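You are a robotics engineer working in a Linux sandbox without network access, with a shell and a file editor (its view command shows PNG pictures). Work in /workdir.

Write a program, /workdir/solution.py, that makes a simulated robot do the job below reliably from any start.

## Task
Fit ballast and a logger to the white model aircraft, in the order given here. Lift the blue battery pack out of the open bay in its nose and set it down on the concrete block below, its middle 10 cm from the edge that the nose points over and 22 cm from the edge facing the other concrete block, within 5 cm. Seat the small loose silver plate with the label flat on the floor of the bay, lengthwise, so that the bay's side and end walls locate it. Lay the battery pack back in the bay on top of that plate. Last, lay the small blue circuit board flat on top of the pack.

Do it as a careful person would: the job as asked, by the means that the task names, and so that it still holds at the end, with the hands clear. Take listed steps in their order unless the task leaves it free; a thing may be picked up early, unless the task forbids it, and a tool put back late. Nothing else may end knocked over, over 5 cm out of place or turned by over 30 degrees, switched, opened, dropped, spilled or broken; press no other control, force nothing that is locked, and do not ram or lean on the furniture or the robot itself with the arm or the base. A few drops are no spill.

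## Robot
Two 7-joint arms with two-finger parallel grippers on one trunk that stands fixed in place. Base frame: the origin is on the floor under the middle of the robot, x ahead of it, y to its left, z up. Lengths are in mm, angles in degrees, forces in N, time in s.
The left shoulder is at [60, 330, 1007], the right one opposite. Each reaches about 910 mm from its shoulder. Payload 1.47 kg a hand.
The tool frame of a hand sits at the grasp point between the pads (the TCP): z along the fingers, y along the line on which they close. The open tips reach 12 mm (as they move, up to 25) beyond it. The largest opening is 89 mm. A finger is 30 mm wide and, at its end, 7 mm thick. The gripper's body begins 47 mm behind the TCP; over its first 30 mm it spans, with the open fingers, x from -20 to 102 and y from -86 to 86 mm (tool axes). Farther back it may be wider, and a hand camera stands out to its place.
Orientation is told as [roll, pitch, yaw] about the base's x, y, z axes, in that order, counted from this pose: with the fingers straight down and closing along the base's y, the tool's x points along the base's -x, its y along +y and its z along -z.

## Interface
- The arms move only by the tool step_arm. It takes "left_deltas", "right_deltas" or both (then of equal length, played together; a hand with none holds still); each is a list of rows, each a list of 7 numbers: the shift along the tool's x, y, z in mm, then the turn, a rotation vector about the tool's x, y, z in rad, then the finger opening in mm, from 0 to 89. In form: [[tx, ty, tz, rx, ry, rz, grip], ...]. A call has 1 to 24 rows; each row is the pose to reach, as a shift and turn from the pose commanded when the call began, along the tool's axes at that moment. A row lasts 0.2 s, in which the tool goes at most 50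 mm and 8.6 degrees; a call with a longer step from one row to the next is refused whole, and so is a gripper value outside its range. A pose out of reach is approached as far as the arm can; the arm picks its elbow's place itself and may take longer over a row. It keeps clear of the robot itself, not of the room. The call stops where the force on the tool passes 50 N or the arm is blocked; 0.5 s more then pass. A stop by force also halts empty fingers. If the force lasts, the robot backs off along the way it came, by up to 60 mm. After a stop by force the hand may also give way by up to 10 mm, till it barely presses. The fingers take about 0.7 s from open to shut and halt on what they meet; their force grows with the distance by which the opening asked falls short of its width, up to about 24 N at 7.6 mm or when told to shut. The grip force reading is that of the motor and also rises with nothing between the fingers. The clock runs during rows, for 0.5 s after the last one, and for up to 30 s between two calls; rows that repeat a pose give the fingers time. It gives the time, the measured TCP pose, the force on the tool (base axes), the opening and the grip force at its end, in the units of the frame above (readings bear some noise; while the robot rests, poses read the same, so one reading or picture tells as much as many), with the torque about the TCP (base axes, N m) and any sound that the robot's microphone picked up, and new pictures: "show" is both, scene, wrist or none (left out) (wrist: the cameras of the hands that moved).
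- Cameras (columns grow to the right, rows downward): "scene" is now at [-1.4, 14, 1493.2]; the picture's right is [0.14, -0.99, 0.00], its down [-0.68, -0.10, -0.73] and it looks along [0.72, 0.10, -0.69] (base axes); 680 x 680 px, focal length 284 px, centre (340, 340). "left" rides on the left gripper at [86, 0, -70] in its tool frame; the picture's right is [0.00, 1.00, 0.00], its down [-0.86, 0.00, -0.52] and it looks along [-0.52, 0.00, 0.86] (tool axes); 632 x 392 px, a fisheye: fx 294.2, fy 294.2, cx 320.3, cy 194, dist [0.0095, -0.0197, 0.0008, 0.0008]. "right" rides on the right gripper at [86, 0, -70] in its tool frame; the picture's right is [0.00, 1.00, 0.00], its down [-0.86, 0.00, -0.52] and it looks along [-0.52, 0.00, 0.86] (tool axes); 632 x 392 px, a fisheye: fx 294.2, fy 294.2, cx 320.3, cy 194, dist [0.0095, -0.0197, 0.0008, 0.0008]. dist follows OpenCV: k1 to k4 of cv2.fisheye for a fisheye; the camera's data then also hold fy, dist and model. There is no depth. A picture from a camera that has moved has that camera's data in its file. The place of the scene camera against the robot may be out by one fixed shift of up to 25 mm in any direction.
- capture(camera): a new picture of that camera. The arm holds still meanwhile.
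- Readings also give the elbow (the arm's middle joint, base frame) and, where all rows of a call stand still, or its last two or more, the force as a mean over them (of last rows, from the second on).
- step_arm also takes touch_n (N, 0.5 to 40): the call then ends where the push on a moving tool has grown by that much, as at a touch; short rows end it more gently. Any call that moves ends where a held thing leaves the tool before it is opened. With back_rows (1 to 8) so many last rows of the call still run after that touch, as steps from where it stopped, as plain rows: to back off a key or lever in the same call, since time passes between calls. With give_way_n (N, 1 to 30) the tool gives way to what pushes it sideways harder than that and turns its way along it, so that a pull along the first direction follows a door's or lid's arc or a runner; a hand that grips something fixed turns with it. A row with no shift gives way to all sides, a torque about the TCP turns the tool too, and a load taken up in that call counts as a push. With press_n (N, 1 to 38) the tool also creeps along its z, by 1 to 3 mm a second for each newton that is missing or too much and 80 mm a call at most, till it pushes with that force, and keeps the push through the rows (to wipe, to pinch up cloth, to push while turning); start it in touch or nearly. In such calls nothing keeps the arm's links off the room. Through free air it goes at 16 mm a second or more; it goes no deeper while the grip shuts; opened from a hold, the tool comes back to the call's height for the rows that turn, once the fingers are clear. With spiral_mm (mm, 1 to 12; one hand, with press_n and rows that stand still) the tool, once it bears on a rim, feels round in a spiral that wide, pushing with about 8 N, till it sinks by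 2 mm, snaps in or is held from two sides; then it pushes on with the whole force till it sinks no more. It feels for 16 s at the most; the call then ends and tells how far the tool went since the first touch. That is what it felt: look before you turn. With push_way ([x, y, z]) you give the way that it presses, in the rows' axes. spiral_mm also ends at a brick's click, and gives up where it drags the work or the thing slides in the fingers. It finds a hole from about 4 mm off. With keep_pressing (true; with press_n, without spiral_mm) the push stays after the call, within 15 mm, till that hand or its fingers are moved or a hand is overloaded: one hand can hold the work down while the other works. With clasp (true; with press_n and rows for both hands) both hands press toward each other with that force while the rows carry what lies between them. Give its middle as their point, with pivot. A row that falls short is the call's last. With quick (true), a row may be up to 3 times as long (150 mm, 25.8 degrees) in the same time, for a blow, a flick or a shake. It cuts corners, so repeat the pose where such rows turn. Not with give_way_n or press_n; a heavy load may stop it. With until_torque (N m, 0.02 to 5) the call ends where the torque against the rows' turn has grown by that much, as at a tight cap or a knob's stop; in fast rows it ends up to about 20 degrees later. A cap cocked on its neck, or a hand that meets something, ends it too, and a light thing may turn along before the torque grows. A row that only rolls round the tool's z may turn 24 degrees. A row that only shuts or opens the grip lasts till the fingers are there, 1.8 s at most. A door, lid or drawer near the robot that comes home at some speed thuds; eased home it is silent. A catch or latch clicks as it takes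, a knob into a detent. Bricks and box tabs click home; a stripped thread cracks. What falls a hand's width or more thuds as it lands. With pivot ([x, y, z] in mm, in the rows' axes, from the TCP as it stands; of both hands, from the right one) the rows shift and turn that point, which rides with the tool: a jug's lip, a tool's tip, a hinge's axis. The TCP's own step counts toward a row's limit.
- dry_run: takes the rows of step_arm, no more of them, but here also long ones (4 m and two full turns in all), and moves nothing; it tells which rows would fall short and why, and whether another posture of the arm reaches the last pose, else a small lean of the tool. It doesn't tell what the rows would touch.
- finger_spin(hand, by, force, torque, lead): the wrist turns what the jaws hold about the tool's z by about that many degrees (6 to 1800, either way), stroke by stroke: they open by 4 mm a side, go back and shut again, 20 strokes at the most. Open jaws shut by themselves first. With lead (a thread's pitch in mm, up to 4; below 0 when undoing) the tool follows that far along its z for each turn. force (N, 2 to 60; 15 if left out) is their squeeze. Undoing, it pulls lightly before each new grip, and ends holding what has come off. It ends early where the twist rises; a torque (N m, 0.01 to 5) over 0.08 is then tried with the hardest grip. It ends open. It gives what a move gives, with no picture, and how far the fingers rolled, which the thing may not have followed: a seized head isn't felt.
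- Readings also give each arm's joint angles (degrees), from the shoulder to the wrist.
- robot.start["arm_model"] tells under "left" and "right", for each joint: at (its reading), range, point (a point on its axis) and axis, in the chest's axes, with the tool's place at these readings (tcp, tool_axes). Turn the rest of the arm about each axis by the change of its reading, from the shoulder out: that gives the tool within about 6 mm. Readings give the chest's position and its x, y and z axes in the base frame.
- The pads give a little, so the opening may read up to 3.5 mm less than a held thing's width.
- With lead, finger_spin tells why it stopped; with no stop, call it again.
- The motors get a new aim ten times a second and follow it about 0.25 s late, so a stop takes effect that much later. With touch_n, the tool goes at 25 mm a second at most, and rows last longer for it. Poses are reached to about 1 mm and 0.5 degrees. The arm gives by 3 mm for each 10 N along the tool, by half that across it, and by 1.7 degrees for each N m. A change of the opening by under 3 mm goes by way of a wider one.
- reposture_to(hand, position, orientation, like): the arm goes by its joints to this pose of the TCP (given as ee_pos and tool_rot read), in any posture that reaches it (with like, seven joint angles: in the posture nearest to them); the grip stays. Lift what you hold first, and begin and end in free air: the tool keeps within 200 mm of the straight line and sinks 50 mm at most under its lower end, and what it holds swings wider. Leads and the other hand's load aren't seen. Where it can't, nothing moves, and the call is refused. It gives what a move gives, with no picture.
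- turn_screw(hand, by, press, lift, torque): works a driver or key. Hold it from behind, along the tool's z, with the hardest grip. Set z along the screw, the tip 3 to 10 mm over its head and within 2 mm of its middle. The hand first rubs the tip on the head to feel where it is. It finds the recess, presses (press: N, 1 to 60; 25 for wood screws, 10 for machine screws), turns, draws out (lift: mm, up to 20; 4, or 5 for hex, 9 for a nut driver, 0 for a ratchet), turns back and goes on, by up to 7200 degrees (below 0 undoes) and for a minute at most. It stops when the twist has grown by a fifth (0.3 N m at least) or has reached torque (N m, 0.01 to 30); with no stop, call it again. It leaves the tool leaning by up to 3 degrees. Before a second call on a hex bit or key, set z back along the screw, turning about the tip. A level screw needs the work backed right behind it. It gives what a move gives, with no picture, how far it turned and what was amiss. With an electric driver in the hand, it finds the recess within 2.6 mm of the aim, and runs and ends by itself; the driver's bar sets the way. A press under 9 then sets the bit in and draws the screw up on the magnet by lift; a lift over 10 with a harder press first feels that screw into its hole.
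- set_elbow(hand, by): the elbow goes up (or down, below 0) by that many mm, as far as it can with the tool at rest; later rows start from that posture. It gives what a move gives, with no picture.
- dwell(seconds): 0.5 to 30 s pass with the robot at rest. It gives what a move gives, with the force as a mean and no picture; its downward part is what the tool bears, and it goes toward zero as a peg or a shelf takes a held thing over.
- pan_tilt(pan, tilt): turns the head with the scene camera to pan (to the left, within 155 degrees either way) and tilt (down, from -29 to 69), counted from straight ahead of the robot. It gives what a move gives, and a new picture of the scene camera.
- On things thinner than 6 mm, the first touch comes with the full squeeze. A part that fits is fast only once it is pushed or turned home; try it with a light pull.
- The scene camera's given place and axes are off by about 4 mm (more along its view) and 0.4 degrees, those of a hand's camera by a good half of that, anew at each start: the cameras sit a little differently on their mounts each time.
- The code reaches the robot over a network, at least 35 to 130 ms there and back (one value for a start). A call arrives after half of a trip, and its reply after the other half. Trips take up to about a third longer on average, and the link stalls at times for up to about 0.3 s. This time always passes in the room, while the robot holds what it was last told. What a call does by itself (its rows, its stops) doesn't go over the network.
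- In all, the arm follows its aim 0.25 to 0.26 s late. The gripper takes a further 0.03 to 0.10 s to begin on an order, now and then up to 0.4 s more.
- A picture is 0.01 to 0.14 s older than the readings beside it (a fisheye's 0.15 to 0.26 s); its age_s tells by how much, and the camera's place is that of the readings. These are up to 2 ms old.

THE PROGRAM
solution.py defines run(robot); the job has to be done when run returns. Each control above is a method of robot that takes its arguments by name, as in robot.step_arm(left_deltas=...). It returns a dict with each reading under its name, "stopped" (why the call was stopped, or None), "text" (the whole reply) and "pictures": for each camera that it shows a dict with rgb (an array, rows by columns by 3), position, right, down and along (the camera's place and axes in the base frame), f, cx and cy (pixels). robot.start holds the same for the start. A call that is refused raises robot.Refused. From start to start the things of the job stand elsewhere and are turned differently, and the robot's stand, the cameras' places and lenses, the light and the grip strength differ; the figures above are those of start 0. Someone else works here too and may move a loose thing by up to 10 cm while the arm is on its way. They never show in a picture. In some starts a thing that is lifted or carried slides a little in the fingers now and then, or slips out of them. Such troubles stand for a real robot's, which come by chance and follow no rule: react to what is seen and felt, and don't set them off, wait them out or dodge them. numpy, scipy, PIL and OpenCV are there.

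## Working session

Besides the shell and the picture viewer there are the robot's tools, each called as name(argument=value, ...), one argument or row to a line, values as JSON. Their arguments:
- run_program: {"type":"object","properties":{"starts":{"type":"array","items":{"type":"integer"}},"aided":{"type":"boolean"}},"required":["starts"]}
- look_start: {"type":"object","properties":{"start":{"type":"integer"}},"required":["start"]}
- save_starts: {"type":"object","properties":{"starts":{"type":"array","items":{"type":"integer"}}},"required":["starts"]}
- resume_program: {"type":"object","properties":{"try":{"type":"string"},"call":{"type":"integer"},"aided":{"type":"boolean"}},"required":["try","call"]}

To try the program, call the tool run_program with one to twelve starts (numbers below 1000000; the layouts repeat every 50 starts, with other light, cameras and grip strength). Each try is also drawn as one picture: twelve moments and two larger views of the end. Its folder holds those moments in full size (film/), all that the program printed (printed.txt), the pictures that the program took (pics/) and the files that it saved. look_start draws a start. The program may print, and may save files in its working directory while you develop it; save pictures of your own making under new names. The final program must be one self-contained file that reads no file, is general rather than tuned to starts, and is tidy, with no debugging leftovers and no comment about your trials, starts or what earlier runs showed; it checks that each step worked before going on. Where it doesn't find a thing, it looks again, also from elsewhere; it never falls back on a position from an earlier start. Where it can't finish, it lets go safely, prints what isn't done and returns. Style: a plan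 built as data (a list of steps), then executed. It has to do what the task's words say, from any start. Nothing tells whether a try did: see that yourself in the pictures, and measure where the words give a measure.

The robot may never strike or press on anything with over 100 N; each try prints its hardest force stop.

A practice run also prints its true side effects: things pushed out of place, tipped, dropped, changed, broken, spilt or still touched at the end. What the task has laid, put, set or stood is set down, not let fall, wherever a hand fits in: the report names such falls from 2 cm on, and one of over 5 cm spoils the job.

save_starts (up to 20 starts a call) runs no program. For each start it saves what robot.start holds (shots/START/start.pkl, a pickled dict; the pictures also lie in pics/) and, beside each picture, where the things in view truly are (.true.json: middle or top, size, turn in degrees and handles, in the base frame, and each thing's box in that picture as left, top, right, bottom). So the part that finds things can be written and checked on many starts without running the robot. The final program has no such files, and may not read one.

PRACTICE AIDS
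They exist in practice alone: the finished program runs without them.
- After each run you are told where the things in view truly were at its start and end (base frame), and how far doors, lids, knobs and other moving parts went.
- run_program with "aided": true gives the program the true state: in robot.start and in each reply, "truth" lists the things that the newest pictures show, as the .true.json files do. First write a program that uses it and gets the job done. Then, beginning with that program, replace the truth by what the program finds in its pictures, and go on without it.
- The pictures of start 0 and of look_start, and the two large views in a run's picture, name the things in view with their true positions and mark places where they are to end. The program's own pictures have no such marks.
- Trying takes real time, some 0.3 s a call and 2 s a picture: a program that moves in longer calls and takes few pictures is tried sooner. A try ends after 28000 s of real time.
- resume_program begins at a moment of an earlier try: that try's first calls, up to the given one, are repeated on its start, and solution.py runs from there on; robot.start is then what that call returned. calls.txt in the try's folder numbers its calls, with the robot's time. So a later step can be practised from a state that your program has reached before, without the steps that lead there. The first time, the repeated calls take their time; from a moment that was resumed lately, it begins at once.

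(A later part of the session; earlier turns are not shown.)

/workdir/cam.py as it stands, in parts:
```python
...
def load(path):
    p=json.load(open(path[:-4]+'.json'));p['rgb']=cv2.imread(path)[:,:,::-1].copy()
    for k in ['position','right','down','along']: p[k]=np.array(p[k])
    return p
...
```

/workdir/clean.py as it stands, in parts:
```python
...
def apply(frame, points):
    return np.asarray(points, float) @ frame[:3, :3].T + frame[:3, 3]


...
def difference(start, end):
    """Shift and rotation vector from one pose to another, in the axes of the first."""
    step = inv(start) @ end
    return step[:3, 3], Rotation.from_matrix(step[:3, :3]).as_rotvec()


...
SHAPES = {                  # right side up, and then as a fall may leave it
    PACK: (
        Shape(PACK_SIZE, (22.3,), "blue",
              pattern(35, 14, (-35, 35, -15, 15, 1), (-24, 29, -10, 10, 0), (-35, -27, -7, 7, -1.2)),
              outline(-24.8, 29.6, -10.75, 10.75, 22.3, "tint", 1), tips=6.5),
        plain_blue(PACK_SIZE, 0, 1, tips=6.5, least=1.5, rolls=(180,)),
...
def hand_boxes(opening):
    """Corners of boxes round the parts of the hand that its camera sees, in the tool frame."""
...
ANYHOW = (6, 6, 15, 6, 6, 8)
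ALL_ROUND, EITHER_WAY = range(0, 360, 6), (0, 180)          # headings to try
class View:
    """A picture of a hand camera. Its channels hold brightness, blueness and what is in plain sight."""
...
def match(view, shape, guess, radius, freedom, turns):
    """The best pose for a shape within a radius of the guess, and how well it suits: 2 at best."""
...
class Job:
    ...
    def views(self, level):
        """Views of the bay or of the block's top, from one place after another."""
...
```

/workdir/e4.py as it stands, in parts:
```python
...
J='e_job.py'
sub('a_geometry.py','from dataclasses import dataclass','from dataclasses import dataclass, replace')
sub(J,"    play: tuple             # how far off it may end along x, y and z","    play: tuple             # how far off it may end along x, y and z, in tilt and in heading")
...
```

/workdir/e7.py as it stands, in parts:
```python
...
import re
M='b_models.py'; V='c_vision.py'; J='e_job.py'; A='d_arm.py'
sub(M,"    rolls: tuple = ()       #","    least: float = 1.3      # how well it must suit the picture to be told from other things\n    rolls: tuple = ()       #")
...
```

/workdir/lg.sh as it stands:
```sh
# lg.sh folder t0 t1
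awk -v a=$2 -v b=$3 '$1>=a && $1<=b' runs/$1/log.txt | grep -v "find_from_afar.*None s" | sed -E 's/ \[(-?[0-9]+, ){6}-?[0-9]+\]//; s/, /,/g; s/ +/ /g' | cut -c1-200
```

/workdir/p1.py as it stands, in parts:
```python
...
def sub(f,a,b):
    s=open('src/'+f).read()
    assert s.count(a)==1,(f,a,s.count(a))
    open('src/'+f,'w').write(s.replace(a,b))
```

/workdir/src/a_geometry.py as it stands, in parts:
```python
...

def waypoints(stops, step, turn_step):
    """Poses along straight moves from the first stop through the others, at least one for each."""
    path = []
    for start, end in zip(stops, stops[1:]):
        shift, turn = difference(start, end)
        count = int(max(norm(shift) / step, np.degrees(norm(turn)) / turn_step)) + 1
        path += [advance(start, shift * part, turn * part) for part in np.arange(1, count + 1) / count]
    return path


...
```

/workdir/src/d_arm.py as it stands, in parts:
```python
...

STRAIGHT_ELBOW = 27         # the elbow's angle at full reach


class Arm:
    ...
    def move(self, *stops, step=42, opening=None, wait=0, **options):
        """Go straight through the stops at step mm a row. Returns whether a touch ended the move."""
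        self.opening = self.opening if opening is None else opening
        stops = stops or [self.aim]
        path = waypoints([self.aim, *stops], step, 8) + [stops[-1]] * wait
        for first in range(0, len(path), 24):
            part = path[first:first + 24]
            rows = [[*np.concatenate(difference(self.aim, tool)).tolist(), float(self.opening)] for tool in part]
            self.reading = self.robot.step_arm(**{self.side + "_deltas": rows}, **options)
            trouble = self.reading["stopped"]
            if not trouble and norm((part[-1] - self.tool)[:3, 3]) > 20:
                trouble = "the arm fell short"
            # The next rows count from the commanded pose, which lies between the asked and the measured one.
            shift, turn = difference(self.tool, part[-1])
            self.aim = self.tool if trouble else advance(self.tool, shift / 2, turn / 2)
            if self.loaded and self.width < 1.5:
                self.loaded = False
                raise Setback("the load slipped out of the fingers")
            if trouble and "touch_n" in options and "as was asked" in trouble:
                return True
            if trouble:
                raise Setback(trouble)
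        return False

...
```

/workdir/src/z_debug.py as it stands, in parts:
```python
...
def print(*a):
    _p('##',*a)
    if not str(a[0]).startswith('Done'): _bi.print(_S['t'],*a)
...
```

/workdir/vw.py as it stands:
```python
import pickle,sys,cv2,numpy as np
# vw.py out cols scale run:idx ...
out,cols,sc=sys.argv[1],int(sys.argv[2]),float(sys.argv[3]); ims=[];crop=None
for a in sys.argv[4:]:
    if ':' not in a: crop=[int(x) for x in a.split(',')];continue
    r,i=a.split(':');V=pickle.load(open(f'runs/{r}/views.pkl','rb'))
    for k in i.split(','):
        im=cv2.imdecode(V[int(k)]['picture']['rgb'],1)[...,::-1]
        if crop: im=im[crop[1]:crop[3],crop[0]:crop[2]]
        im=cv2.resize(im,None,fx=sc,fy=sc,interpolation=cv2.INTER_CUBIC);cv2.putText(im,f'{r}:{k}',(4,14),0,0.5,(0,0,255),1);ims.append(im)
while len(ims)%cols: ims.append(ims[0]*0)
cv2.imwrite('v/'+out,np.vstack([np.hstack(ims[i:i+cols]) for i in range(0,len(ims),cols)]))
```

```bash
cd /workdir && for f in runs/0{0[5-9],1[0-9],2[0-9]}_start*/log.txt; do grep -B1 "Setback: the load slipped" $f | grep " \. " | sed -E "s|^ *([0-9.]+) +\. [0-9]+ l? ?(\[[^]]*\]) (\[[^]]*\]).*\] +(PIC)?(.*)|$(echo $f | cut -d/ -f2) \1 \2 \5|" | sed 's/(left hand): the held thing left the tool//' | cut -c1-100; done | grep -v "^010" | grep stopped
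```

```text
008_start1 38.7 [635.4, 113.2, 1059.3] stopped in row 3 
008_start16 96.2 [420.9, -14.4, 763.9] stopped in row 10 
008_start6 137.4 [541.5, 63.3, 616.1] stopped in row 4 
009_start2 40.5 [452.8, 22.2, 963.4] stopped in row 10  heard: thud, thud, thud
009_start7 73.4 [583.7, 34.2, 613.8] stopped in row 16 
011_start1 40.1 [598.1, -10.0, 1011.9] stopped in row 8  heard: thud
011_start22 74.2 [520.3, -28.5, 614.7] stopped in row 3 
011_start22 207.2 [627.5, 109.2, 1061.4] stopped in row 22 
011_start33 74.1 [584.4, 105.6, 614.2] stopped in row 8 
011_start6 82.7 [411.2, -10.0, 615.6] stopped in row 5 
011_start7 88.9 [510.7, -7.7, 614.0] stopped in row 7 
011_start7 135.9 [520.4, -72.9, 667.2] stopped in row 8 
013_start1 75.4 [596.4, -3.3, 613.8] stopped in row 9 
017_start38 154.2 [532.0, -6.6, 644.5] stopped in row 7 
017_start55 103.8 [565.9, -41.3, 675.7] stopped in row 8 
017_start58 119.3 [617.3, 73.9, 613.9] stopped in row 3 
019_start55 220.0 [649.7, -49.1, 614.0] stopped in row 6 
020_start71 41.6 [604.5, 53.6, 1059.4] stopped in row 3 
020_start71 122.0 [642.6, -14.3, 614.4] stopped in row 10 
020_start71 225.7 [627.2, 10.1, 614.2] stopped in row 3 
020_start73 42.4 [526.0, -74.0, 940.7] stopped in row 10  heard: thud, thud
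```

```bash
cd /workdir && cat > e1.py <<'EOF'
from p1 import sub
sub('a_geometry.py','''def waypoints(stops, step, turn_step):''','''def waypoints(stops, step, turn_step, level_step=np.inf):''')
sub('a_geometry.py','''        count = int(max(norm(shift) / step, np.degrees(norm(turn)) / turn_step)) + 1
''','''        count = 1 + int(max(norm(shift) / step, np.degrees(norm(turn)) / turn_step,
                            norm((end - start)[:2, 3]) / level_step))
''')
sub('d_arm.py','''        path = waypoints([self.aim, *stops], step, 8) + [stops[-1]] * wait
''','''        path = waypoints([self.aim, *stops], step, 8, CARRY_STEP if self.loaded else step) + [stops[-1]] * wait
''')
sub('d_arm.py','''STRAIGHT_ELBOW = 27         # the elbow's angle at full reach
''','''STRAIGHT_ELBOW = 27         # the elbow's angle at full reach
CARRY_STEP = 22             # sideways mm a row with a load, so that a fall would not throw it off the block
''')
EOF
python3 e1.py && sh build.sh && python3 mock.py 1 "[23]"
```

```text
ok   23 0 [593, 74] j4 64 cl 16 cpu 0.3 ba(0,0,0,3)>PARKIN pl(180,0,0,7)>ACROSS pl(270,0,0,7)>BAY_FL ba(0,0,0,7)>ON_PLA ci(0,0,0,7)>ON_PAC
```

run_program(
  starts=[76,77,78,79,80,81,82,83,100,101,102,106],
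)

```text
start 76: the program ran to its end; ended at 284 s after 151 calls; force stops 0; side effects: none; picture: runs/021_start76/film.png
truly, at the start (base frame, mm): battery pack middle [593.0, 74.0, 1005.0], turned -124.0 degrees; concrete block top top [537.0, -14.0, 550.0], turned -135.0 degrees; shim middle [462.0, -21.0, 552.0], turned -66.0 degrees; aircraft battery bay top [593.0, 74.0, 994.0], turned -124.0 degrees; circuit board middle [542.0, -107.0, 554.0], turned 162.0 degrees; aircraft propeller middle [474.0, 163.0, 976.0], turned to -0.0 degrees (shut 0.0, open 360.0); right wing middle [563.0, -395.0, 979.0], turned to 0.0 degrees (shut -5.0, open 5.0)
truly, at the end (base frame, mm): battery pack middle [592.0, 74.0, 1009.0], turned -125.0 degrees; concrete block top top [537.0, -14.0, 550.0], turned -135.0 degrees; aircraft battery bay top [593.0, 74.0, 994.0], turned -124.0 degrees; circuit board middle [589.0, 75.0, 1025.0], turned 145.0 degrees; aircraft propeller middle [474.0, 163.0, 976.0], turned to -0.0 degrees (shut 0.0, open 360.0); right wing middle [563.0, -395.0, 979.0], turned to 0.0 degrees (shut -5.0, open 5.0)
truly, parts that move: aircraft propeller turns from 0 (shut) to 360 (open) degrees: -0 at the start, -0 to -0 on the way, -0 at the end; right wing turns from -5 (shut) to 5 (open) degrees: 0 at the start, 0 to 0 on the way, 0 at the end; right aileron turns from -20 (shut) to 20 (open) degrees: -0 at the start, -0.1 to -0 on the way, -0.1 at the end; model aircraft slides from -6 (shut) to 6 (open) mm: -0 at the start, -0.2 to -0 on the way, -0.1 at the end; blue cooling blower speed dial turns from 0 (shut) to 100 (open) degrees: 0 at the start, 0 to 0 on the way, 0 at the end
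194.0 Setback: the load slipped out of the fingers
215.1 Setback: the load slipped out of the fingers

start 77: the program ran to its end; ended at 208 s after 115 calls; force stops 0; side effects: none; picture: runs/021_start77/film.png
truly, at the start (base frame, mm): battery pack middle [593.0, 145.0, 1005.0], turned -124.0 degrees; concrete block top top [537.0, 57.0, 550.0], turned -135.0 degrees; shim middle [465.0, 56.0, 552.0], turned 112.0 degrees; aircraft battery bay top [593.0, 145.0, 994.0], turned -124.0 degrees; circuit board middle [566.0, 11.0, 554.0], turned 127.0 degrees; aircraft propeller middle [474.0, 233.0, 976.0], turned to -0.0 degrees (shut 0.0, open 360.0); right wing middle [563.0, -325.0, 979.0], turned to 0.0 degrees (shut -5.0, open 5.0)
truly, at the end (base frame, mm): battery pack middle [592.0, 146.0, 1009.0], turned -124.0 degrees; concrete block top top [537.0, 57.0, 550.0], turned -135.0 degrees; aircraft battery bay top [593.0, 145.0, 994.0], turned -124.0 degrees; circuit board middle [590.0, 148.0, 1025.0], turned 146.0 degrees; aircraft propeller middle [474.0, 233.0, 976.0], turned to -0.0 degrees (shut 0.0, open 360.0); right aileron middle [454.0, -622.0, 966.0], turned to -0.1 degrees (shut -20.0, open 20.0); right wing middle [563.0, -325.0, 979.0], turned to 0.0 degrees (shut -5.0, open 5.0)
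truly, parts that move: aircraft propeller turns from 0 (shut) to 360 (open) degrees: -0 at the start, -0 to -0 on the way, -0 at the end; right wing turns from -5 (shut) to 5 (open) degrees: 0 at the start, 0 to 0 on the way, 0 at the end; right aileron turns from -20 (shut) to 20 (open) degrees: -0 at the start, -0.1 to -0 on the way, -0.1 at the end; model aircraft slides from -6 (shut) to 6 (open) mm: -0 at the start, -0.2 to -0 on the way, -0.1 at the end; blue cooling blower speed dial turns from 0 (shut) to 100 (open) degrees: 0 at the start, 0 to 0 on the way, 0 at the end

start 78: the program ran to its end; ended at 327 s after 152 calls; force stops 0; side effects: flight pack on the floor; picture: runs/021_start78/film.png
truly, at the start (base frame, mm): battery pack middle [628.0, 109.0, 1005.0], turned -124.0 degrees; concrete block top top [573.0, 21.0, 550.0], turned -135.0 degrees; shim middle [501.0, 46.0, 552.0], turned 91.0 degrees; aircraft battery bay top [628.0, 109.0, 994.0], turned -124.0 degrees; circuit board middle [467.0, -14.0, 554.0], turned 35.0 degrees; aircraft propeller middle [509.0, 198.0, 976.0], turned to -0.0 degrees (shut 0.0, open 360.0); right wing middle [599.0, -360.0, 979.0], turned to 0.0 degrees (shut -5.0, open 5.0)
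truly, at the end (base frame, mm): battery pack middle [431.0, -253.0, 11.0], turned 168.0 degrees; concrete block top top [573.0, 21.0, 550.0], turned -135.0 degrees; shim middle [630.0, 111.0, 996.0], turned 146.0 degrees; aircraft battery bay top [628.0, 109.0, 994.0], turned -124.0 degrees; circuit board middle [476.0, -43.0, 554.0], turned 34.0 degrees; aircraft propeller middle [509.0, 198.0, 976.0], turned to -0.0 degrees (shut 0.0, open 360.0); right wing middle [599.0, -360.0, 979.0], turned to 0.0 degrees (shut -5.0, open 5.0); right aileron middle [490.0, -657.0, 966.0], turned to -0.1 degrees (shut -20.0, open 20.0)
truly, parts that move: aircraft propeller turns from 0 (shut) to 360 (open) degrees: -0 at the start, -0 to -0 on the way, -0 at the end; right wing turns from -5 (shut) to 5 (open) degrees: 0 at the start, 0 to 0 on the way, 0 at the end; right aileron turns from -20 (shut) to 20 (open) degrees: -0 at the start, -0.1 to -0 on the way, -0.1 at the end; model aircraft slides from -6 (shut) to 6 (open) mm: -0 at the start, -0.1 to -0 on the way, -0 at the end; blue cooling blower speed dial turns from 0 (shut) to 100 (open) degrees: 0 at the start, 0 to 0 on the way, 0 at the end
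44.7 Setback: the load slipped out of the fingers
120.2 Setback: the load slipped out of the fingers
169.8 Setback: the load slipped out of the fingers
280.1 Setback: the load slipped out of the fingers
324.1 Cannot go on: the battery pack is nowhere in sight
326.6 Not done: lay the battery pack on the plate; lay the circuit board on the pack; get the hand clear

start 79: the program ran to its end; ended at 217 s after 116 calls; force stops 0; side effects: none; picture: runs/021_start79/film.png
truly, at the start (base frame, mm): battery pack middle [628.0, 109.0, 1005.0], turned -124.0 degrees; concrete block top top [573.0, 21.0, 550.0], turned -135.0 degrees; shim middle [474.0, 21.0, 552.0], turned 29.0 degrees; aircraft battery bay top [628.0, 109.0, 994.0], turned -124.0 degrees; circuit board middle [556.0, -58.0, 554.0], turned -114.0 degrees; aircraft propeller middle [509.0, 198.0, 976.0], turned to -0.0 degrees (shut 0.0, open 360.0)
truly, at the end (base frame, mm): battery pack middle [628.0, 109.0, 1009.0], turned -124.0 degrees; concrete block top top [573.0, 21.0, 550.0], turned -135.0 degrees; aircraft battery bay top [628.0, 109.0, 994.0], turned -124.0 degrees; circuit board middle [626.0, 112.0, 1025.0], turned 146.0 degrees; aircraft propeller middle [509.0, 198.0, 976.0], turned to -0.0 degrees (shut 0.0, open 360.0); right wing middle [599.0, -360.0, 979.0], turned to 0.0 degrees (shut -5.0, open 5.0); right aileron middle [490.0, -657.0, 966.0], turned to -0.1 degrees (shut -20.0, open 20.0)
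truly, parts that move: aircraft propeller turns from 0 (shut) to 360 (open) degrees: -0 at the start, -0 to -0 on the way, -0 at the end; right wing turns from -5 (shut) to 5 (open) degrees: 0 at the start, 0 to 0 on the way, 0 at the end; right aileron turns from -20 (shut) to 20 (open) degrees: -0 at the start, -0.1 to -0 on the way, -0.1 at the end; model aircraft slides from -6 (shut) to 6 (open) mm: -0 at the start, -0.2 to -0 on the way, -0.1 at the end; blue cooling blower speed dial turns from 0 (shut) to 100 (open) degrees: 0 at the start, 0 to 0 on the way, 0 at the end

start 80: the program ran to its end; ended at 213 s after 115 calls; force stops 0; side effects: none; picture: runs/021_start80/film.png
truly, at the start (base frame, mm): battery pack middle [593.0, 74.0, 1005.0], turned -124.0 degrees; concrete block top top [537.0, -14.0, 550.0], turned -135.0 degrees; shim middle [465.0, -45.0, 552.0], turned 142.0 degrees; aircraft battery bay top [593.0, 74.0, 994.0], turned -124.0 degrees; circuit board middle [539.0, -97.0, 554.0], turned -55.0 degrees; aircraft propeller middle [474.0, 163.0, 976.0], turned to -0.0 degrees (shut 0.0, open 360.0)
truly, at the end (base frame, mm): battery pack middle [591.0, 75.0, 1009.0], turned -125.0 degrees; concrete block top top [537.0, -14.0, 550.0], turned -135.0 degrees; aircraft battery bay top [593.0, 74.0, 994.0], turned -124.0 degrees; circuit board middle [590.0, 77.0, 1025.0], turned -35.0 degrees; aircraft propeller middle [474.0, 163.0, 976.0], turned to -0.0 degrees (shut 0.0, open 360.0); right wing middle [563.0, -395.0, 979.0], turned to 0.0 degrees (shut -5.0, open 5.0)
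truly, parts that move: aircraft propeller turns from 0 (shut) to 360 (open) degrees: -0 at the start, -0 to -0 on the way, -0 at the end; right wing turns from -5 (shut) to 5 (open) degrees: 0 at the start, 0 to 0 on the way, 0 at the end; model aircraft slides from -6 (shut) to 6 (open) mm: -0 at the start, -0.2 to -0 on the way, -0.1 at the end; blue cooling blower speed dial turns from 0 (shut) to 100 (open) degrees: 0 at the start, 0 to 0 on the way, 0 at the end

start 81: the program ran to its end; ended at 242 s after 125 calls; force stops 0; side effects: none; picture: runs/021_start81/film.png
truly, at the start (base frame, mm): battery pack middle [628.0, 109.0, 1005.0], turned -124.0 degrees; concrete block top top [573.0, 21.0, 550.0], turned -135.0 degrees; shim middle [511.0, 21.0, 552.0], turned -64.0 degrees; aircraft battery bay top [628.0, 109.0, 994.0], turned -124.0 degrees; circuit board middle [600.0, -51.0, 554.0], turned -37.0 degrees; aircraft propeller middle [509.0, 198.0, 976.0], turned to -0.0 degrees (shut 0.0, open 360.0); right wing middle [599.0, -360.0, 979.0], turned to 0.0 degrees (shut -5.0, open 5.0)
truly, at the end (base frame, mm): battery pack middle [628.0, 108.0, 1009.0], turned -124.0 degrees; concrete block top top [573.0, 21.0, 550.0], turned -135.0 degrees; aircraft battery bay top [628.0, 109.0, 994.0], turned -124.0 degrees; circuit board middle [628.0, 110.0, 1025.0], turned -35.0 degrees; aircraft propeller middle [509.0, 198.0, 976.0], turned to -0.0 degrees (shut 0.0, open 360.0); right wing middle [599.0, -360.0, 979.0], turned to 0.0 degrees (shut -5.0, open 5.0); right aileron middle [490.0, -657.0, 966.0], turned to -0.1 degrees (shut -20.0, open 20.0)
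truly, parts that move: aircraft propeller turns from 0 (shut) to 360 (open) degrees: -0 at the start, -0 to -0 on the way, -0 at the end; right wing turns from -5 (shut) to 5 (open) degrees: 0 at the start, 0 to 0 on the way, 0 at the end; right aileron turns from -20 (shut) to 20 (open) degrees: -0 at the start, -0.1 to -0 on the way, -0.1 at the end; model aircraft slides from -6 (shut) to 6 (open) mm: -0 at the start, -0.2 to -0 on the way, -0.1 at the end; blue cooling blower speed dial turns from 0 (shut) to 100 (open) degrees: 0 at the start, 0 to 0 on the way, 0 at the end
203.6 Setback: the fingers missed

start 82: the program ran to its end; ended at 217 s after 117 calls; force stops 0; side effects: none; picture: runs/021_start82/film.png
truly, at the start (base frame, mm): battery pack middle [628.0, 180.0, 1005.0], turned -124.0 degrees; concrete block top top [573.0, 92.0, 550.0], turned -135.0 degrees; shim middle [534.0, 4.0, 552.0], turned 170.0 degrees; aircraft battery bay top [628.0, 180.0, 994.0], turned -124.0 degrees; circuit board middle [518.0, 101.0, 554.0], turned 133.0 degrees; aircraft propeller middle [509.0, 269.0, 976.0], turned to -0.0 degrees (shut 0.0, open 360.0); right wing middle [599.0, -289.0, 979.0], turned to 0.0 degrees (shut -5.0, open 5.0)
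truly, at the end (base frame, mm): battery pack middle [628.0, 179.0, 1009.0], turned -125.0 degrees; concrete block top top [573.0, 92.0, 550.0], turned -135.0 degrees; aircraft battery bay top [628.0, 180.0, 994.0], turned -124.0 degrees; circuit board middle [627.0, 180.0, 1025.0], turned 145.0 degrees; aircraft propeller middle [509.0, 269.0, 976.0], turned to -0.0 degrees (shut 0.0, open 360.0); right aileron middle [490.0, -586.0, 966.0], turned to -0.1 degrees (shut -20.0, open 20.0); right wing middle [599.0, -289.0, 979.0], turned to 0.0 degrees (shut -5.0, open 5.0)
truly, parts that move: aircraft propeller turns from 0 (shut) to 360 (open) degrees: -0 at the start, -0 to -0 on the way, -0 at the end; right wing turns from -5 (shut) to 5 (open) degrees: 0 at the start, 0 to 0 on the way, 0 at the end; right aileron turns from -20 (shut) to 20 (open) degrees: -0 at the start, -0.1 to -0 on the way, -0.1 at the end; model aircraft slides from -6 (shut) to 6 (open) mm: -0 at the start, -0.2 to -0 on the way, -0.1 at the end; blue cooling blower speed dial turns from 0 (shut) to 100 (open) degrees: 0 at the start, 0 to 0 on the way, 0 at the end

start 83: the program ran to its end; ended at 378 s after 187 calls; force stops 0; side effects: none; picture: runs/021_start83/film.png
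truly, at the start (base frame, mm): battery pack middle [593.0, 145.0, 1005.0], turned -124.0 degrees; concrete block top top [537.0, 57.0, 550.0], turned -135.0 degrees; shim middle [492.0, -40.0, 552.0], turned -130.0 degrees; aircraft battery bay top [593.0, 145.0, 994.0], turned -124.0 degrees; circuit board middle [450.0, 47.0, 554.0], turned 167.0 degrees; aircraft propeller middle [474.0, 234.0, 976.0], turned to -0.0 degrees (shut 0.0, open 360.0)
truly, at the end (base frame, mm): battery pack middle [591.0, 145.0, 1009.0], turned 56.0 degrees; concrete block top top [537.0, 57.0, 550.0], turned -135.0 degrees; aircraft battery bay top [593.0, 145.0, 994.0], turned -124.0 degrees; circuit board middle [591.0, 145.0, 1025.0], turned 146.0 degrees; aircraft propeller middle [474.0, 234.0, 976.0], turned to -0.0 degrees (shut 0.0, open 360.0); right aileron middle [455.0, -622.0, 966.0], turned to -0.1 degrees (shut -20.0, open 20.0); right wing middle [563.0, -325.0, 979.0], turned to 0.0 degrees (shut -5.0, open 5.0)
truly, parts that move: aircraft propeller turns from 0 (shut) to 360 (open) degrees: -0 at the start, -0 to -0 on the way, -0 at the end; right aileron turns from -20 (shut) to 20 (open) degrees: -0 at the start, -0.1 to -0 on the way, -0.1 at the end; right wing turns from -5 (shut) to 5 (open) degrees: 0 at the start, 0 to 0 on the way, 0 at the end; model aircraft slides from -6 (shut) to 6 (open) mm: -0 at the start, -0.2 to -0 on the way, -0.1 at the end; blue cooling blower speed dial turns from 0 (shut) to 100 (open) degrees: 0 at the start, 0 to 0 on the way, 0 at the end
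174.3 Setback: the load slipped out of the fingers
195.9 Setback: the load slipped out of the fingers
257.1 Setback: the battery pack does not show its top

start 100: the program ran to its end; ended at 311 s after 155 calls; force stops 0; side effects: none; picture: runs/021_start100/film.png
truly, at the start (base frame, mm): battery pack middle [593.0, 74.0, 1005.0], turned -124.0 degrees; concrete block top top [537.0, -14.0, 550.0], turned -135.0 degrees; shim middle [490.0, -46.0, 552.0], turned 46.0 degrees; aircraft battery bay top [593.0, 74.0, 994.0], turned -124.0 degrees; circuit board middle [513.0, -104.0, 554.0], turned -141.0 degrees; aircraft propeller middle [474.0, 163.0, 976.0], turned to -0.0 degrees (shut 0.0, open 360.0)
truly, at the end (base frame, mm): battery pack middle [591.0, 73.0, 1009.0], turned -124.0 degrees; concrete block top top [537.0, -14.0, 550.0], turned -135.0 degrees; aircraft battery bay top [593.0, 74.0, 994.0], turned -124.0 degrees; circuit board middle [589.0, 74.0, 1025.0], turned 146.0 degrees; aircraft propeller middle [474.0, 163.0, 976.0], turned to -0.0 degrees (shut 0.0, open 360.0); right wing middle [563.0, -395.0, 979.0], turned to 0.0 degrees (shut -5.0, open 5.0)
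truly, parts that move: aircraft propeller turns from 0 (shut) to 360 (open) degrees: -0 at the start, -0 to -0 on the way, -0 at the end; right wing turns from -5 (shut) to 5 (open) degrees: 0 at the start, 0 to 0 on the way, 0 at the end; model aircraft slides from -6 (shut) to 6 (open) mm: -0 at the start, -0.2 to -0 on the way, -0.1 at the end; blue cooling blower speed dial turns from 0 (shut) to 100 (open) degrees: 0 at the start, 0 to 0 on the way, 0 at the end
80.4 Setback: the load slipped out of the fingers
190.7 Setback: the load slipped out of the fingers
211.3 Setback: the load slipped out of the fingers
268.2 Setback: the load slipped out of the fingers

start 101: the program ran to its end; ended at 220 s after 114 calls; force stops 0; side effects: none; picture: runs/021_start101/film.png
truly, at the start (base frame, mm): battery pack middle [663.0, 145.0, 1005.0], turned -124.0 degrees; concrete block top top [608.0, 57.0, 550.0], turned -135.0 degrees; shim middle [537.0, 32.0, 552.0], turned -98.0 degrees; aircraft battery bay top [663.0, 145.0, 994.0], turned -124.0 degrees; circuit board middle [576.0, -44.0, 554.0], turned 2.0 degrees; right wing middle [634.0, -325.0, 979.0], turned to 0.0 degrees (shut -5.0, open 5.0); aircraft propeller middle [544.0, 233.0, 976.0], turned to -0.0 degrees (shut 0.0, open 360.0)
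truly, at the end (base frame, mm): battery pack middle [661.0, 145.0, 1009.0], turned -124.0 degrees; concrete block top top [608.0, 57.0, 550.0], turned -135.0 degrees; aircraft battery bay top [663.0, 145.0, 994.0], turned -124.0 degrees; circuit board middle [659.0, 145.0, 1025.0], turned -34.0 degrees; aircraft propeller middle [544.0, 233.0, 976.0], turned to -0.0 degrees (shut 0.0, open 360.0); right wing middle [634.0, -325.0, 979.0], turned to 0.0 degrees (shut -5.0, open 5.0); right aileron middle [525.0, -622.0, 966.0], turned to -0.1 degrees (shut -20.0, open 20.0)
truly, parts that move: right wing turns from -5 (shut) to 5 (open) degrees: 0 at the start, 0 to 0 on the way, 0 at the end; aircraft propeller turns from 0 (shut) to 360 (open) degrees: -0 at the start, -0 to -0 on the way, -0 at the end; right aileron turns from -20 (shut) to 20 (open) degrees: -0 at the start, -0.1 to -0 on the way, -0.1 at the end; model aircraft slides from -6 (shut) to 6 (open) mm: -0 at the start, -0.2 to -0 on the way, -0.1 at the end; blue cooling blower speed dial turns from 0 (shut) to 100 (open) degrees: 0 at the start, 0 to 0 on the way, 0 at the end

start 102: the program ran to its end; ended at 244 s after 129 calls; force stops 0; side effects: none; picture: runs/021_start102/film.png
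truly, at the start (base frame, mm): battery pack middle [593.0, 145.0, 1005.0], turned -124.0 degrees; concrete block top top [537.0, 57.0, 550.0], turned -135.0 degrees; shim middle [482.0, 23.0, 552.0], turned 167.0 degrees; aircraft battery bay top [593.0, 145.0, 994.0], turned -124.0 degrees; circuit board middle [528.0, -39.0, 554.0], turned 139.0 degrees; aircraft propeller middle [474.0, 234.0, 976.0], turned to -0.0 degrees (shut 0.0, open 360.0); right wing middle [563.0, -325.0, 979.0], turned to 0.0 degrees (shut -5.0, open 5.0)
truly, at the end (base frame, mm): battery pack middle [593.0, 146.0, 1009.0], turned -124.0 degrees; concrete block top top [537.0, 57.0, 550.0], turned -135.0 degrees; aircraft battery bay top [593.0, 145.0, 994.0], turned -124.0 degrees; circuit board middle [592.0, 147.0, 1025.0], turned 145.0 degrees; aircraft propeller middle [474.0, 234.0, 976.0], turned to -0.0 degrees (shut 0.0, open 360.0); right aileron middle [455.0, -622.0, 966.0], turned to -0.1 degrees (shut -20.0, open 20.0); right wing middle [563.0, -325.0, 979.0], turned to 0.0 degrees (shut -5.0, open 5.0)
truly, parts that move: aircraft propeller turns from 0 (shut) to 360 (open) degrees: -0 at the start, -0 to -0 on the way, -0 at the end; right wing turns from -5 (shut) to 5 (open) degrees: 0 at the start, 0 to 0 on the way, 0 at the end; right aileron turns from -20 (shut) to 20 (open) degrees: -0 at the start, -0.1 to -0 on the way, -0.1 at the end; model aircraft slides from -6 (shut) to 6 (open) mm: -0 at the start, -0.3 to -0 on the way, -0.1 at the end; blue cooling blower speed dial turns from 0 (shut) to 100 (open) degrees: 0 at the start, 0 to 0 on the way, 0 at the end
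48.7 Setback: the load slipped out of the fingers

start 106: the program ran to its end; ended at 216 s after 117 calls; force stops 0; side effects: none; picture: runs/021_start106/film.png
truly, at the start (base frame, mm): battery pack middle [557.0, 109.0, 1005.0], turned -124.0 degrees; concrete block top top [502.0, 21.0, 550.0], turned -135.0 degrees; shim middle [416.0, 26.0, 552.0], turned -172.0 degrees; aircraft battery bay top [557.0, 109.0, 994.0], turned -124.0 degrees; circuit board middle [475.0, -105.0, 554.0], turned -96.0 degrees; aircraft propeller middle [438.0, 198.0, 976.0], turned to -0.0 degrees (shut 0.0, open 360.0); right wing middle [528.0, -360.0, 979.0], turned to 0.0 degrees (shut -5.0, open 5.0)
truly, at the end (base frame, mm): battery pack middle [557.0, 110.0, 1009.0], turned -125.0 degrees; concrete block top top [502.0, 21.0, 550.0], turned -135.0 degrees; aircraft battery bay top [557.0, 109.0, 994.0], turned -124.0 degrees; circuit board middle [556.0, 112.0, 1025.0], turned -35.0 degrees; aircraft propeller middle [438.0, 198.0, 976.0], turned to -0.0 degrees (shut 0.0, open 360.0); right wing middle [528.0, -360.0, 979.0], turned to 0.0 degrees (shut -5.0, open 5.0); right aileron middle [419.0, -657.0, 966.0], turned to -0.1 degrees (shut -20.0, open 20.0)
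truly, parts that move: aircraft propeller turns from 0 (shut) to 360 (open) degrees: -0 at the start, -0 to -0 on the way, -0 at the end; right wing turns from -5 (shut) to 5 (open) degrees: 0 at the start, 0 to 0 on the way, 0 at the end; right aileron turns from -20 (shut) to 20 (open) degrees: -0 at the start, -0.1 to -0 on the way, -0.1 at the end; model aircraft slides from -6 (shut) to 6 (open) mm: -0 at the start, -0.2 to -0 on the way, -0.1 at the end; blue cooling blower speed dial turns from 0 (shut) to 100 (open) degrees: 0 at the start, 0 to 0 on the way, 0 at the end
```

```bash
cd /workdir && cat > slips.sh <<'EOF'
for f in runs/$1_start*/log.txt; do grep -B2 "Setback: the load slipped" $f | grep " \. " | sed -E "s|^ *([0-9.]+) +\. ([0-9]+) l? ?(\[[^]]*\]) (\[[^]]*\]) (w [0-9.]+).*\] +(PIC)?(.*)|\1 #\2 \3 \5 \7|" | sed 's/(left hand): the held thing left the tool//; s/, /,/g' | paste - - | sed "s|^|$(echo $f | cut -d/ -f2) |" | cut -c1-150; done
EOF
sh slips.sh 021; sh lg.sh 021_start78 115 285 | grep -E "Grip|##|roll_up|#[12]" | cut -c1-130; echo; sh lg.sh 021_start83 195 330 | grep -E "Grip|##|pack|feel" | cut -c1-130
```

```text
021_start100 77.8 #40 [490.6,-46.3,616.2] w 29.9 	80.4 #41 [594.9,-67.0,615.3] w 0.2 stopped in row 8 
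021_start100 187.7 #95 [580.8,29.7,614.9] w 30.0 	190.7 #96 [614.8,-81.6,613.8] w 0.0 stopped in row 9 
021_start100 209.9 #105 [612.5,-85.9,581.9] w 30.2 	211.3 #106 [611.5,-86.2,615.1] w 0.0 
021_start100 264.0 #133 [512.8,-104.0,615.3] w 40.3 	268.2 #134 [528.6,-73.3,1004.8] w 0.2 stopped in row 18  heard: thud
021_start102 46.3 #23 [615.5,7.8,612.4] w 29.9 	48.7 #24 [582.0,101.7,610.6] w 0.0 stopped in row 8 
021_start76 191.6 #105 [541.1,-106.5,614.9] w 40.0 	194.0 #106 [530.3,-75.8,729.7] w 0.2 stopped in row 9 
021_start76 211.3 #116 [540.1,-81.2,615.3] w 39.9 	215.1 #117 [528.8,-75.0,1007.8] w 0.1 stopped in row 16  heard: thud
021_start78 40.5 #21 [628.8,108.4,1058.7] w 29.9 	44.7 #22 [564.4,-39.1,741.1] w 0.0 stopped in row 19  heard: thud
021_start78 117.9 #51 [560.7,-40.9,613.6] w 30.0 	120.2 #52 [635.6,-30.4,613.7] w 0.1 stopped in row 5 
021_start78 168.2 #78 [501.8,46.3,575.0] w 30.4 	169.8 #79 [502.1,45.7,600.1] w 0.0 stopped in row 4 
021_start78 275.5 #135 [632.6,-45.7,616.2] w 29.8 	280.1 #136 [574.2,-12.4,1058.5] w 0.0 stopped in row 20  heard: thud,thud
021_start83 171.0 #89 [597.5,8.0,614.9] w 29.7 	174.3 #90 [529.0,-3.3,896.6] w 0.1 stopped in row 14  heard: thud
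021_start83 194.8 #99 [589.6,-30.3,615.1] w 15.6 	195.9 #100 [576.2,-26.6,615.4] w 0.0 stopped in row 3 
 120.2 ## Setback: the load slipped out of the fingers
 124.8 Grip(turn=0,lean=0,shift=0,width=30,gap=7,tips=6.5,over=2) ['PARKING']
 153.3 ## Done: set the battery pack down on the block
 156.5 Grip(turn=0,lean=0,shift=0,width=30,gap=7,tips=0.0,over=2) ['ACROSS_PACK']
 169.8 ## Setback: the load slipped out of the fingers
 176.2 Grip(turn=0,lean=0,shift=0,width=30,gap=7,tips=0.0,over=2) ['ACROSS_PACK']
 208.2 Grip(turn=90,lean=0,shift=0,width=60,gap=7,tips=-8.0,over=2) ['BAY_FLOOR']
 253.1 ## Done: seat the plate on the floor of the bay
 259.6 Grip(turn=0,lean=0,shift=0,width=30,gap=7,tips=6.5,over=2) ['ON_PLATE']
 280.1 ## Setback: the load slipped out of the fingers

 195.9 ## Setback: the load slipped out of the fingers
 200.9 find locate15 v 22 battery pack#2 [588.3,-20.6,567.1,-0.1,1.7,89.0] s 0.92 m 1.0 [0.22,1.76,1.92]
 200.9 Grip(turn=0,lean=0,shift=-7,width=22,gap=7,tips=10.0,over=2) ['HANDY_SPOT']
 205.9 find hover15 v 23 battery pack#2 [588.8,-23.6,569.2,0.5,6.3,89.6] s 0.9 m 0.99 [0.26,1.15,1.89]
 211.4 feel pick_up [588.6,-32.3,588.5,-180.0,0.0,-90.4] err None xy [-1.3,0.1]
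 222.8 find check_hold v 24 battery pack#2 [536.6,-16.4,1118.2,28.4,-22.6,-90.2] s 0.79 m 0.73 [1.52]
 237.1 find roll_upright v 25 battery pack None s 0.6 m 0.66 [1.26]
 243.5 find roll_upright v 26 battery pack None s 0.39 m None [0.39]
 257.1 ## Setback: the battery pack does not show its top
 265.6 find check_hold v 27 battery pack None s 0.35 m None [0.35]
 269.2 feel set_down [514.7,-10.3,581.5,180.0,0.0,-79.2] err 3.3 xy [0.9,-0.6]
 277.1 find locate15 v 28 battery pack#1 [512.5,2.6,563.9,2.7,-0.2,100.7] s 0.95 m 1.0 [0.17,1.95,1.37]
 277.1 Grip(turn=0,lean=0,shift=-7,width=30,gap=7,tips=6.5,over=2) ['HANDY_SPOT']
 281.9 find hover15 v 29 battery pack#1 [513.1,1.0,563.8,0.4,2.7,100.9] s 0.85 m 0.98 [0.34,1.83,1.05]
 287.1 feel pick_up [514.4,-6.4,580.3,180.0,0.0,-79.1] err None xy [1.7,0.5]
 298.6 find check_hold v 30 battery pack#1 [536.7,-16.6,1119.8,27.9,-19.8,-88.4] s 0.76 m 0.7 [1.46]
 315.2 find roll_upright v 31 battery pack [536.3,-16.7,1120.0,27.4,-20.8,-88.9] s 0.87 m 1.0
```

```bash
cd /workdir && sh lg.sh 021_start83 176 196 | grep -v circuit | cut -c1-130;  sh lg.sh 021_start78 45 118 | grep -E "Grip|##|pack|feel" | grep -v "None s" | cut -c1-130
```

```text
 176.6 . 91 l [449.1,22.7,731.4] [0.0,24.4,146.0] w 88.8 0.1 F [-0.5,-0.2,-0.3] 
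 177.6 . 92 l [449.3,22.6,731.5] [0.0,24.4,146.0] w 88.8 0.0 F [0.0,-0.6,0.7] PIC 
 177.6 find locate15 v 20 battery pack None s 0.22 m None [0.22,0.3,0.27]
 177.6 find locate230 v 20 battery pack#2 [588.6,-17.4,566.9,-0.3,-0.1,91.3] s 0.94 m 1.0 [1.01,1.76,1.94]
 177.6 Grip(turn=0,lean=0,shift=-7,width=22,gap=7,tips=10.0,over=2) ['HANDY_SPOT']
 184.5 . 93 l [586.2,-24.4,614.1] [0.5,-0.3,90.9] w 36.5 0.0 F [0.1,1.0,0.4] 
 185.5 . 94 l [586.1,-24.6,614.4] [0.5,-0.2,91.0] w 36.5 0.0 F [-0.1,0.5,-0.1] PIC 
 185.5 find hover15 v 21 battery pack#2 [589.2,-20.6,569.0,0.1,5.6,91.3] s 0.9 m 0.99 [0.27,1.12,1.89]
 186.8 . 95 l [588.8,-29.4,615.0] [-0.1,0.2,91.5] w 36.5 0.0 F [0.3,-0.3,0.5] 
 191.0 . 96 l [589.1,-28.5,587.8] [0.0,-0.1,91.2] w 36.5 0.2 F [-0.4,-0.2,0.1] T 
 191.0 feel pick_up [589.4,-29.0,588.1,180.0,0.0,-88.7] err None xy [-0.3,0.5]
 192.2 . 97 l [590.0,-28.7,587.5] [0.0,-0.2,91.2] w 36.5 0.1 F [-0.8,0.7,1.3] 
 193.6 . 98 l [589.6,-29.8,587.7] [0.0,-0.1,91.2] w 22.0 25.1 F [-0.7,-0.7,0.1] 
 194.8 . 99 l [589.6,-30.3,615.1] [0.0,-0.1,91.2] w 15.6 2.0 F [0.6,0.6,-0.1] 
 195.9 . 100 l [576.2,-26.6,615.4] [-2.9,4.0,96.6] w 0.0 18.8 F [-0.4,-0.2,-1.0] stopped in row 3 (left hand): the held thing left
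 195.9 ## Setback: the load slipped out of the fingers
 59.0 find locate230 v 9 battery pack#1 [631.7,-49.0,558.8,-10.7,-1.6,131.4] s 0.93 m 0.99 [0.97,1.92,1.85]
 59.0 Grip(turn=0,lean=5,shift=-7,width=30,gap=7,tips=6.5,over=2) ['HANDY_SPOT']
 66.7 find hover15 v 10 battery pack#1 [631.1,-51.0,562.5,-8.0,-1.0,130.7] s 0.87 m 0.85 [0.3,1.72,1.43]
 71.7 feel pick_up [635.3,-53.5,581.9,180.0,-5.0,-49.3] err None xy [0.6,1.0]
 83.2 find check_hold v 11 battery pack#1 [573.9,-54.2,1116.4,28.4,-23.5,-90.8] s 0.71 m 0.78 [1.49]
 99.7 find roll_upright v 12 battery pack [573.4,-53.0,1116.6,28.5,-23.2,-90.9] s 0.89 m 1.0
```

```bash
cd /workdir && cat > m_.py <<'EOF'
import pickle,glob
from clean import *
for r in ('012_start0','013_start1','015_start7','021_start78','021_start83'):
  V=pickle.load(open(f'runs/{r}/views.pkl','rb'))
  for i,v in enumerate(V):
    for f in v['finds']:
      if f[0] in('roll_upright','turn_over'):
        p=dict(v['picture']);p['rgb']=cv2.imdecode(p['rgb'],1)
        w=View(p,v['camera'],[apply(v['tool'],b) for b in hand_boxes(v['width'])])
        m=[match(w,s,f[2],15,ANYHOW,EITHER_WAY) for s in SHAPES[f[1]][:2]]
        print(r,i,f[1],[round(float(x[1]),2) for x in m],np.round(np.concatenate(difference(f[2],m[0][0])),2))
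EOF
python3 m_.py
```

```text
Traceback (most recent call last):
  File "/workdir/m_.py", line 4, in <module>
    V=pickle.load(open(f'runs/{r}/views.pkl','rb'))
                  ~~~~^^^^^^^^^^^^^^^^^^^^^^^^^^^^
FileNotFoundError: [Errno 2] No such file or directory: 'runs/012_start0/views.pkl'
```

```bash
cd /workdir && sed -i "s/'012_start0',//" m_.py && python3 m_.py && python3 vw.py out.png 3 0.8 120,60,520,392 021_start83:24,25,26
```

```text
013_start1 6 battery pack [1.39, 0.21] [ 9.89 -3.15  0.8   0.   -0.07 -0.03]
015_start7 5 plate [1.78, 1.14] [ 1.65 -0.68 -5.6   0.03 -0.13  0.01]
021_start78 12 battery pack [1.89, 0.27] [-1.09 -0.12  0.77  0.    0.   -0.  ]
021_start83 25 battery pack [1.26, 0.28] [ 6.15 -2.38  1.81 -0.   -0.02 -0.04]
021_start83 26 battery pack [0.39, 0.43] [ 3.    2.    0.   -0.   -0.    3.14]
021_start83 31 battery pack [1.87, 0.3] [ 0.37 -0.37  0.41 -0.01 -0.02  0.  ]
```

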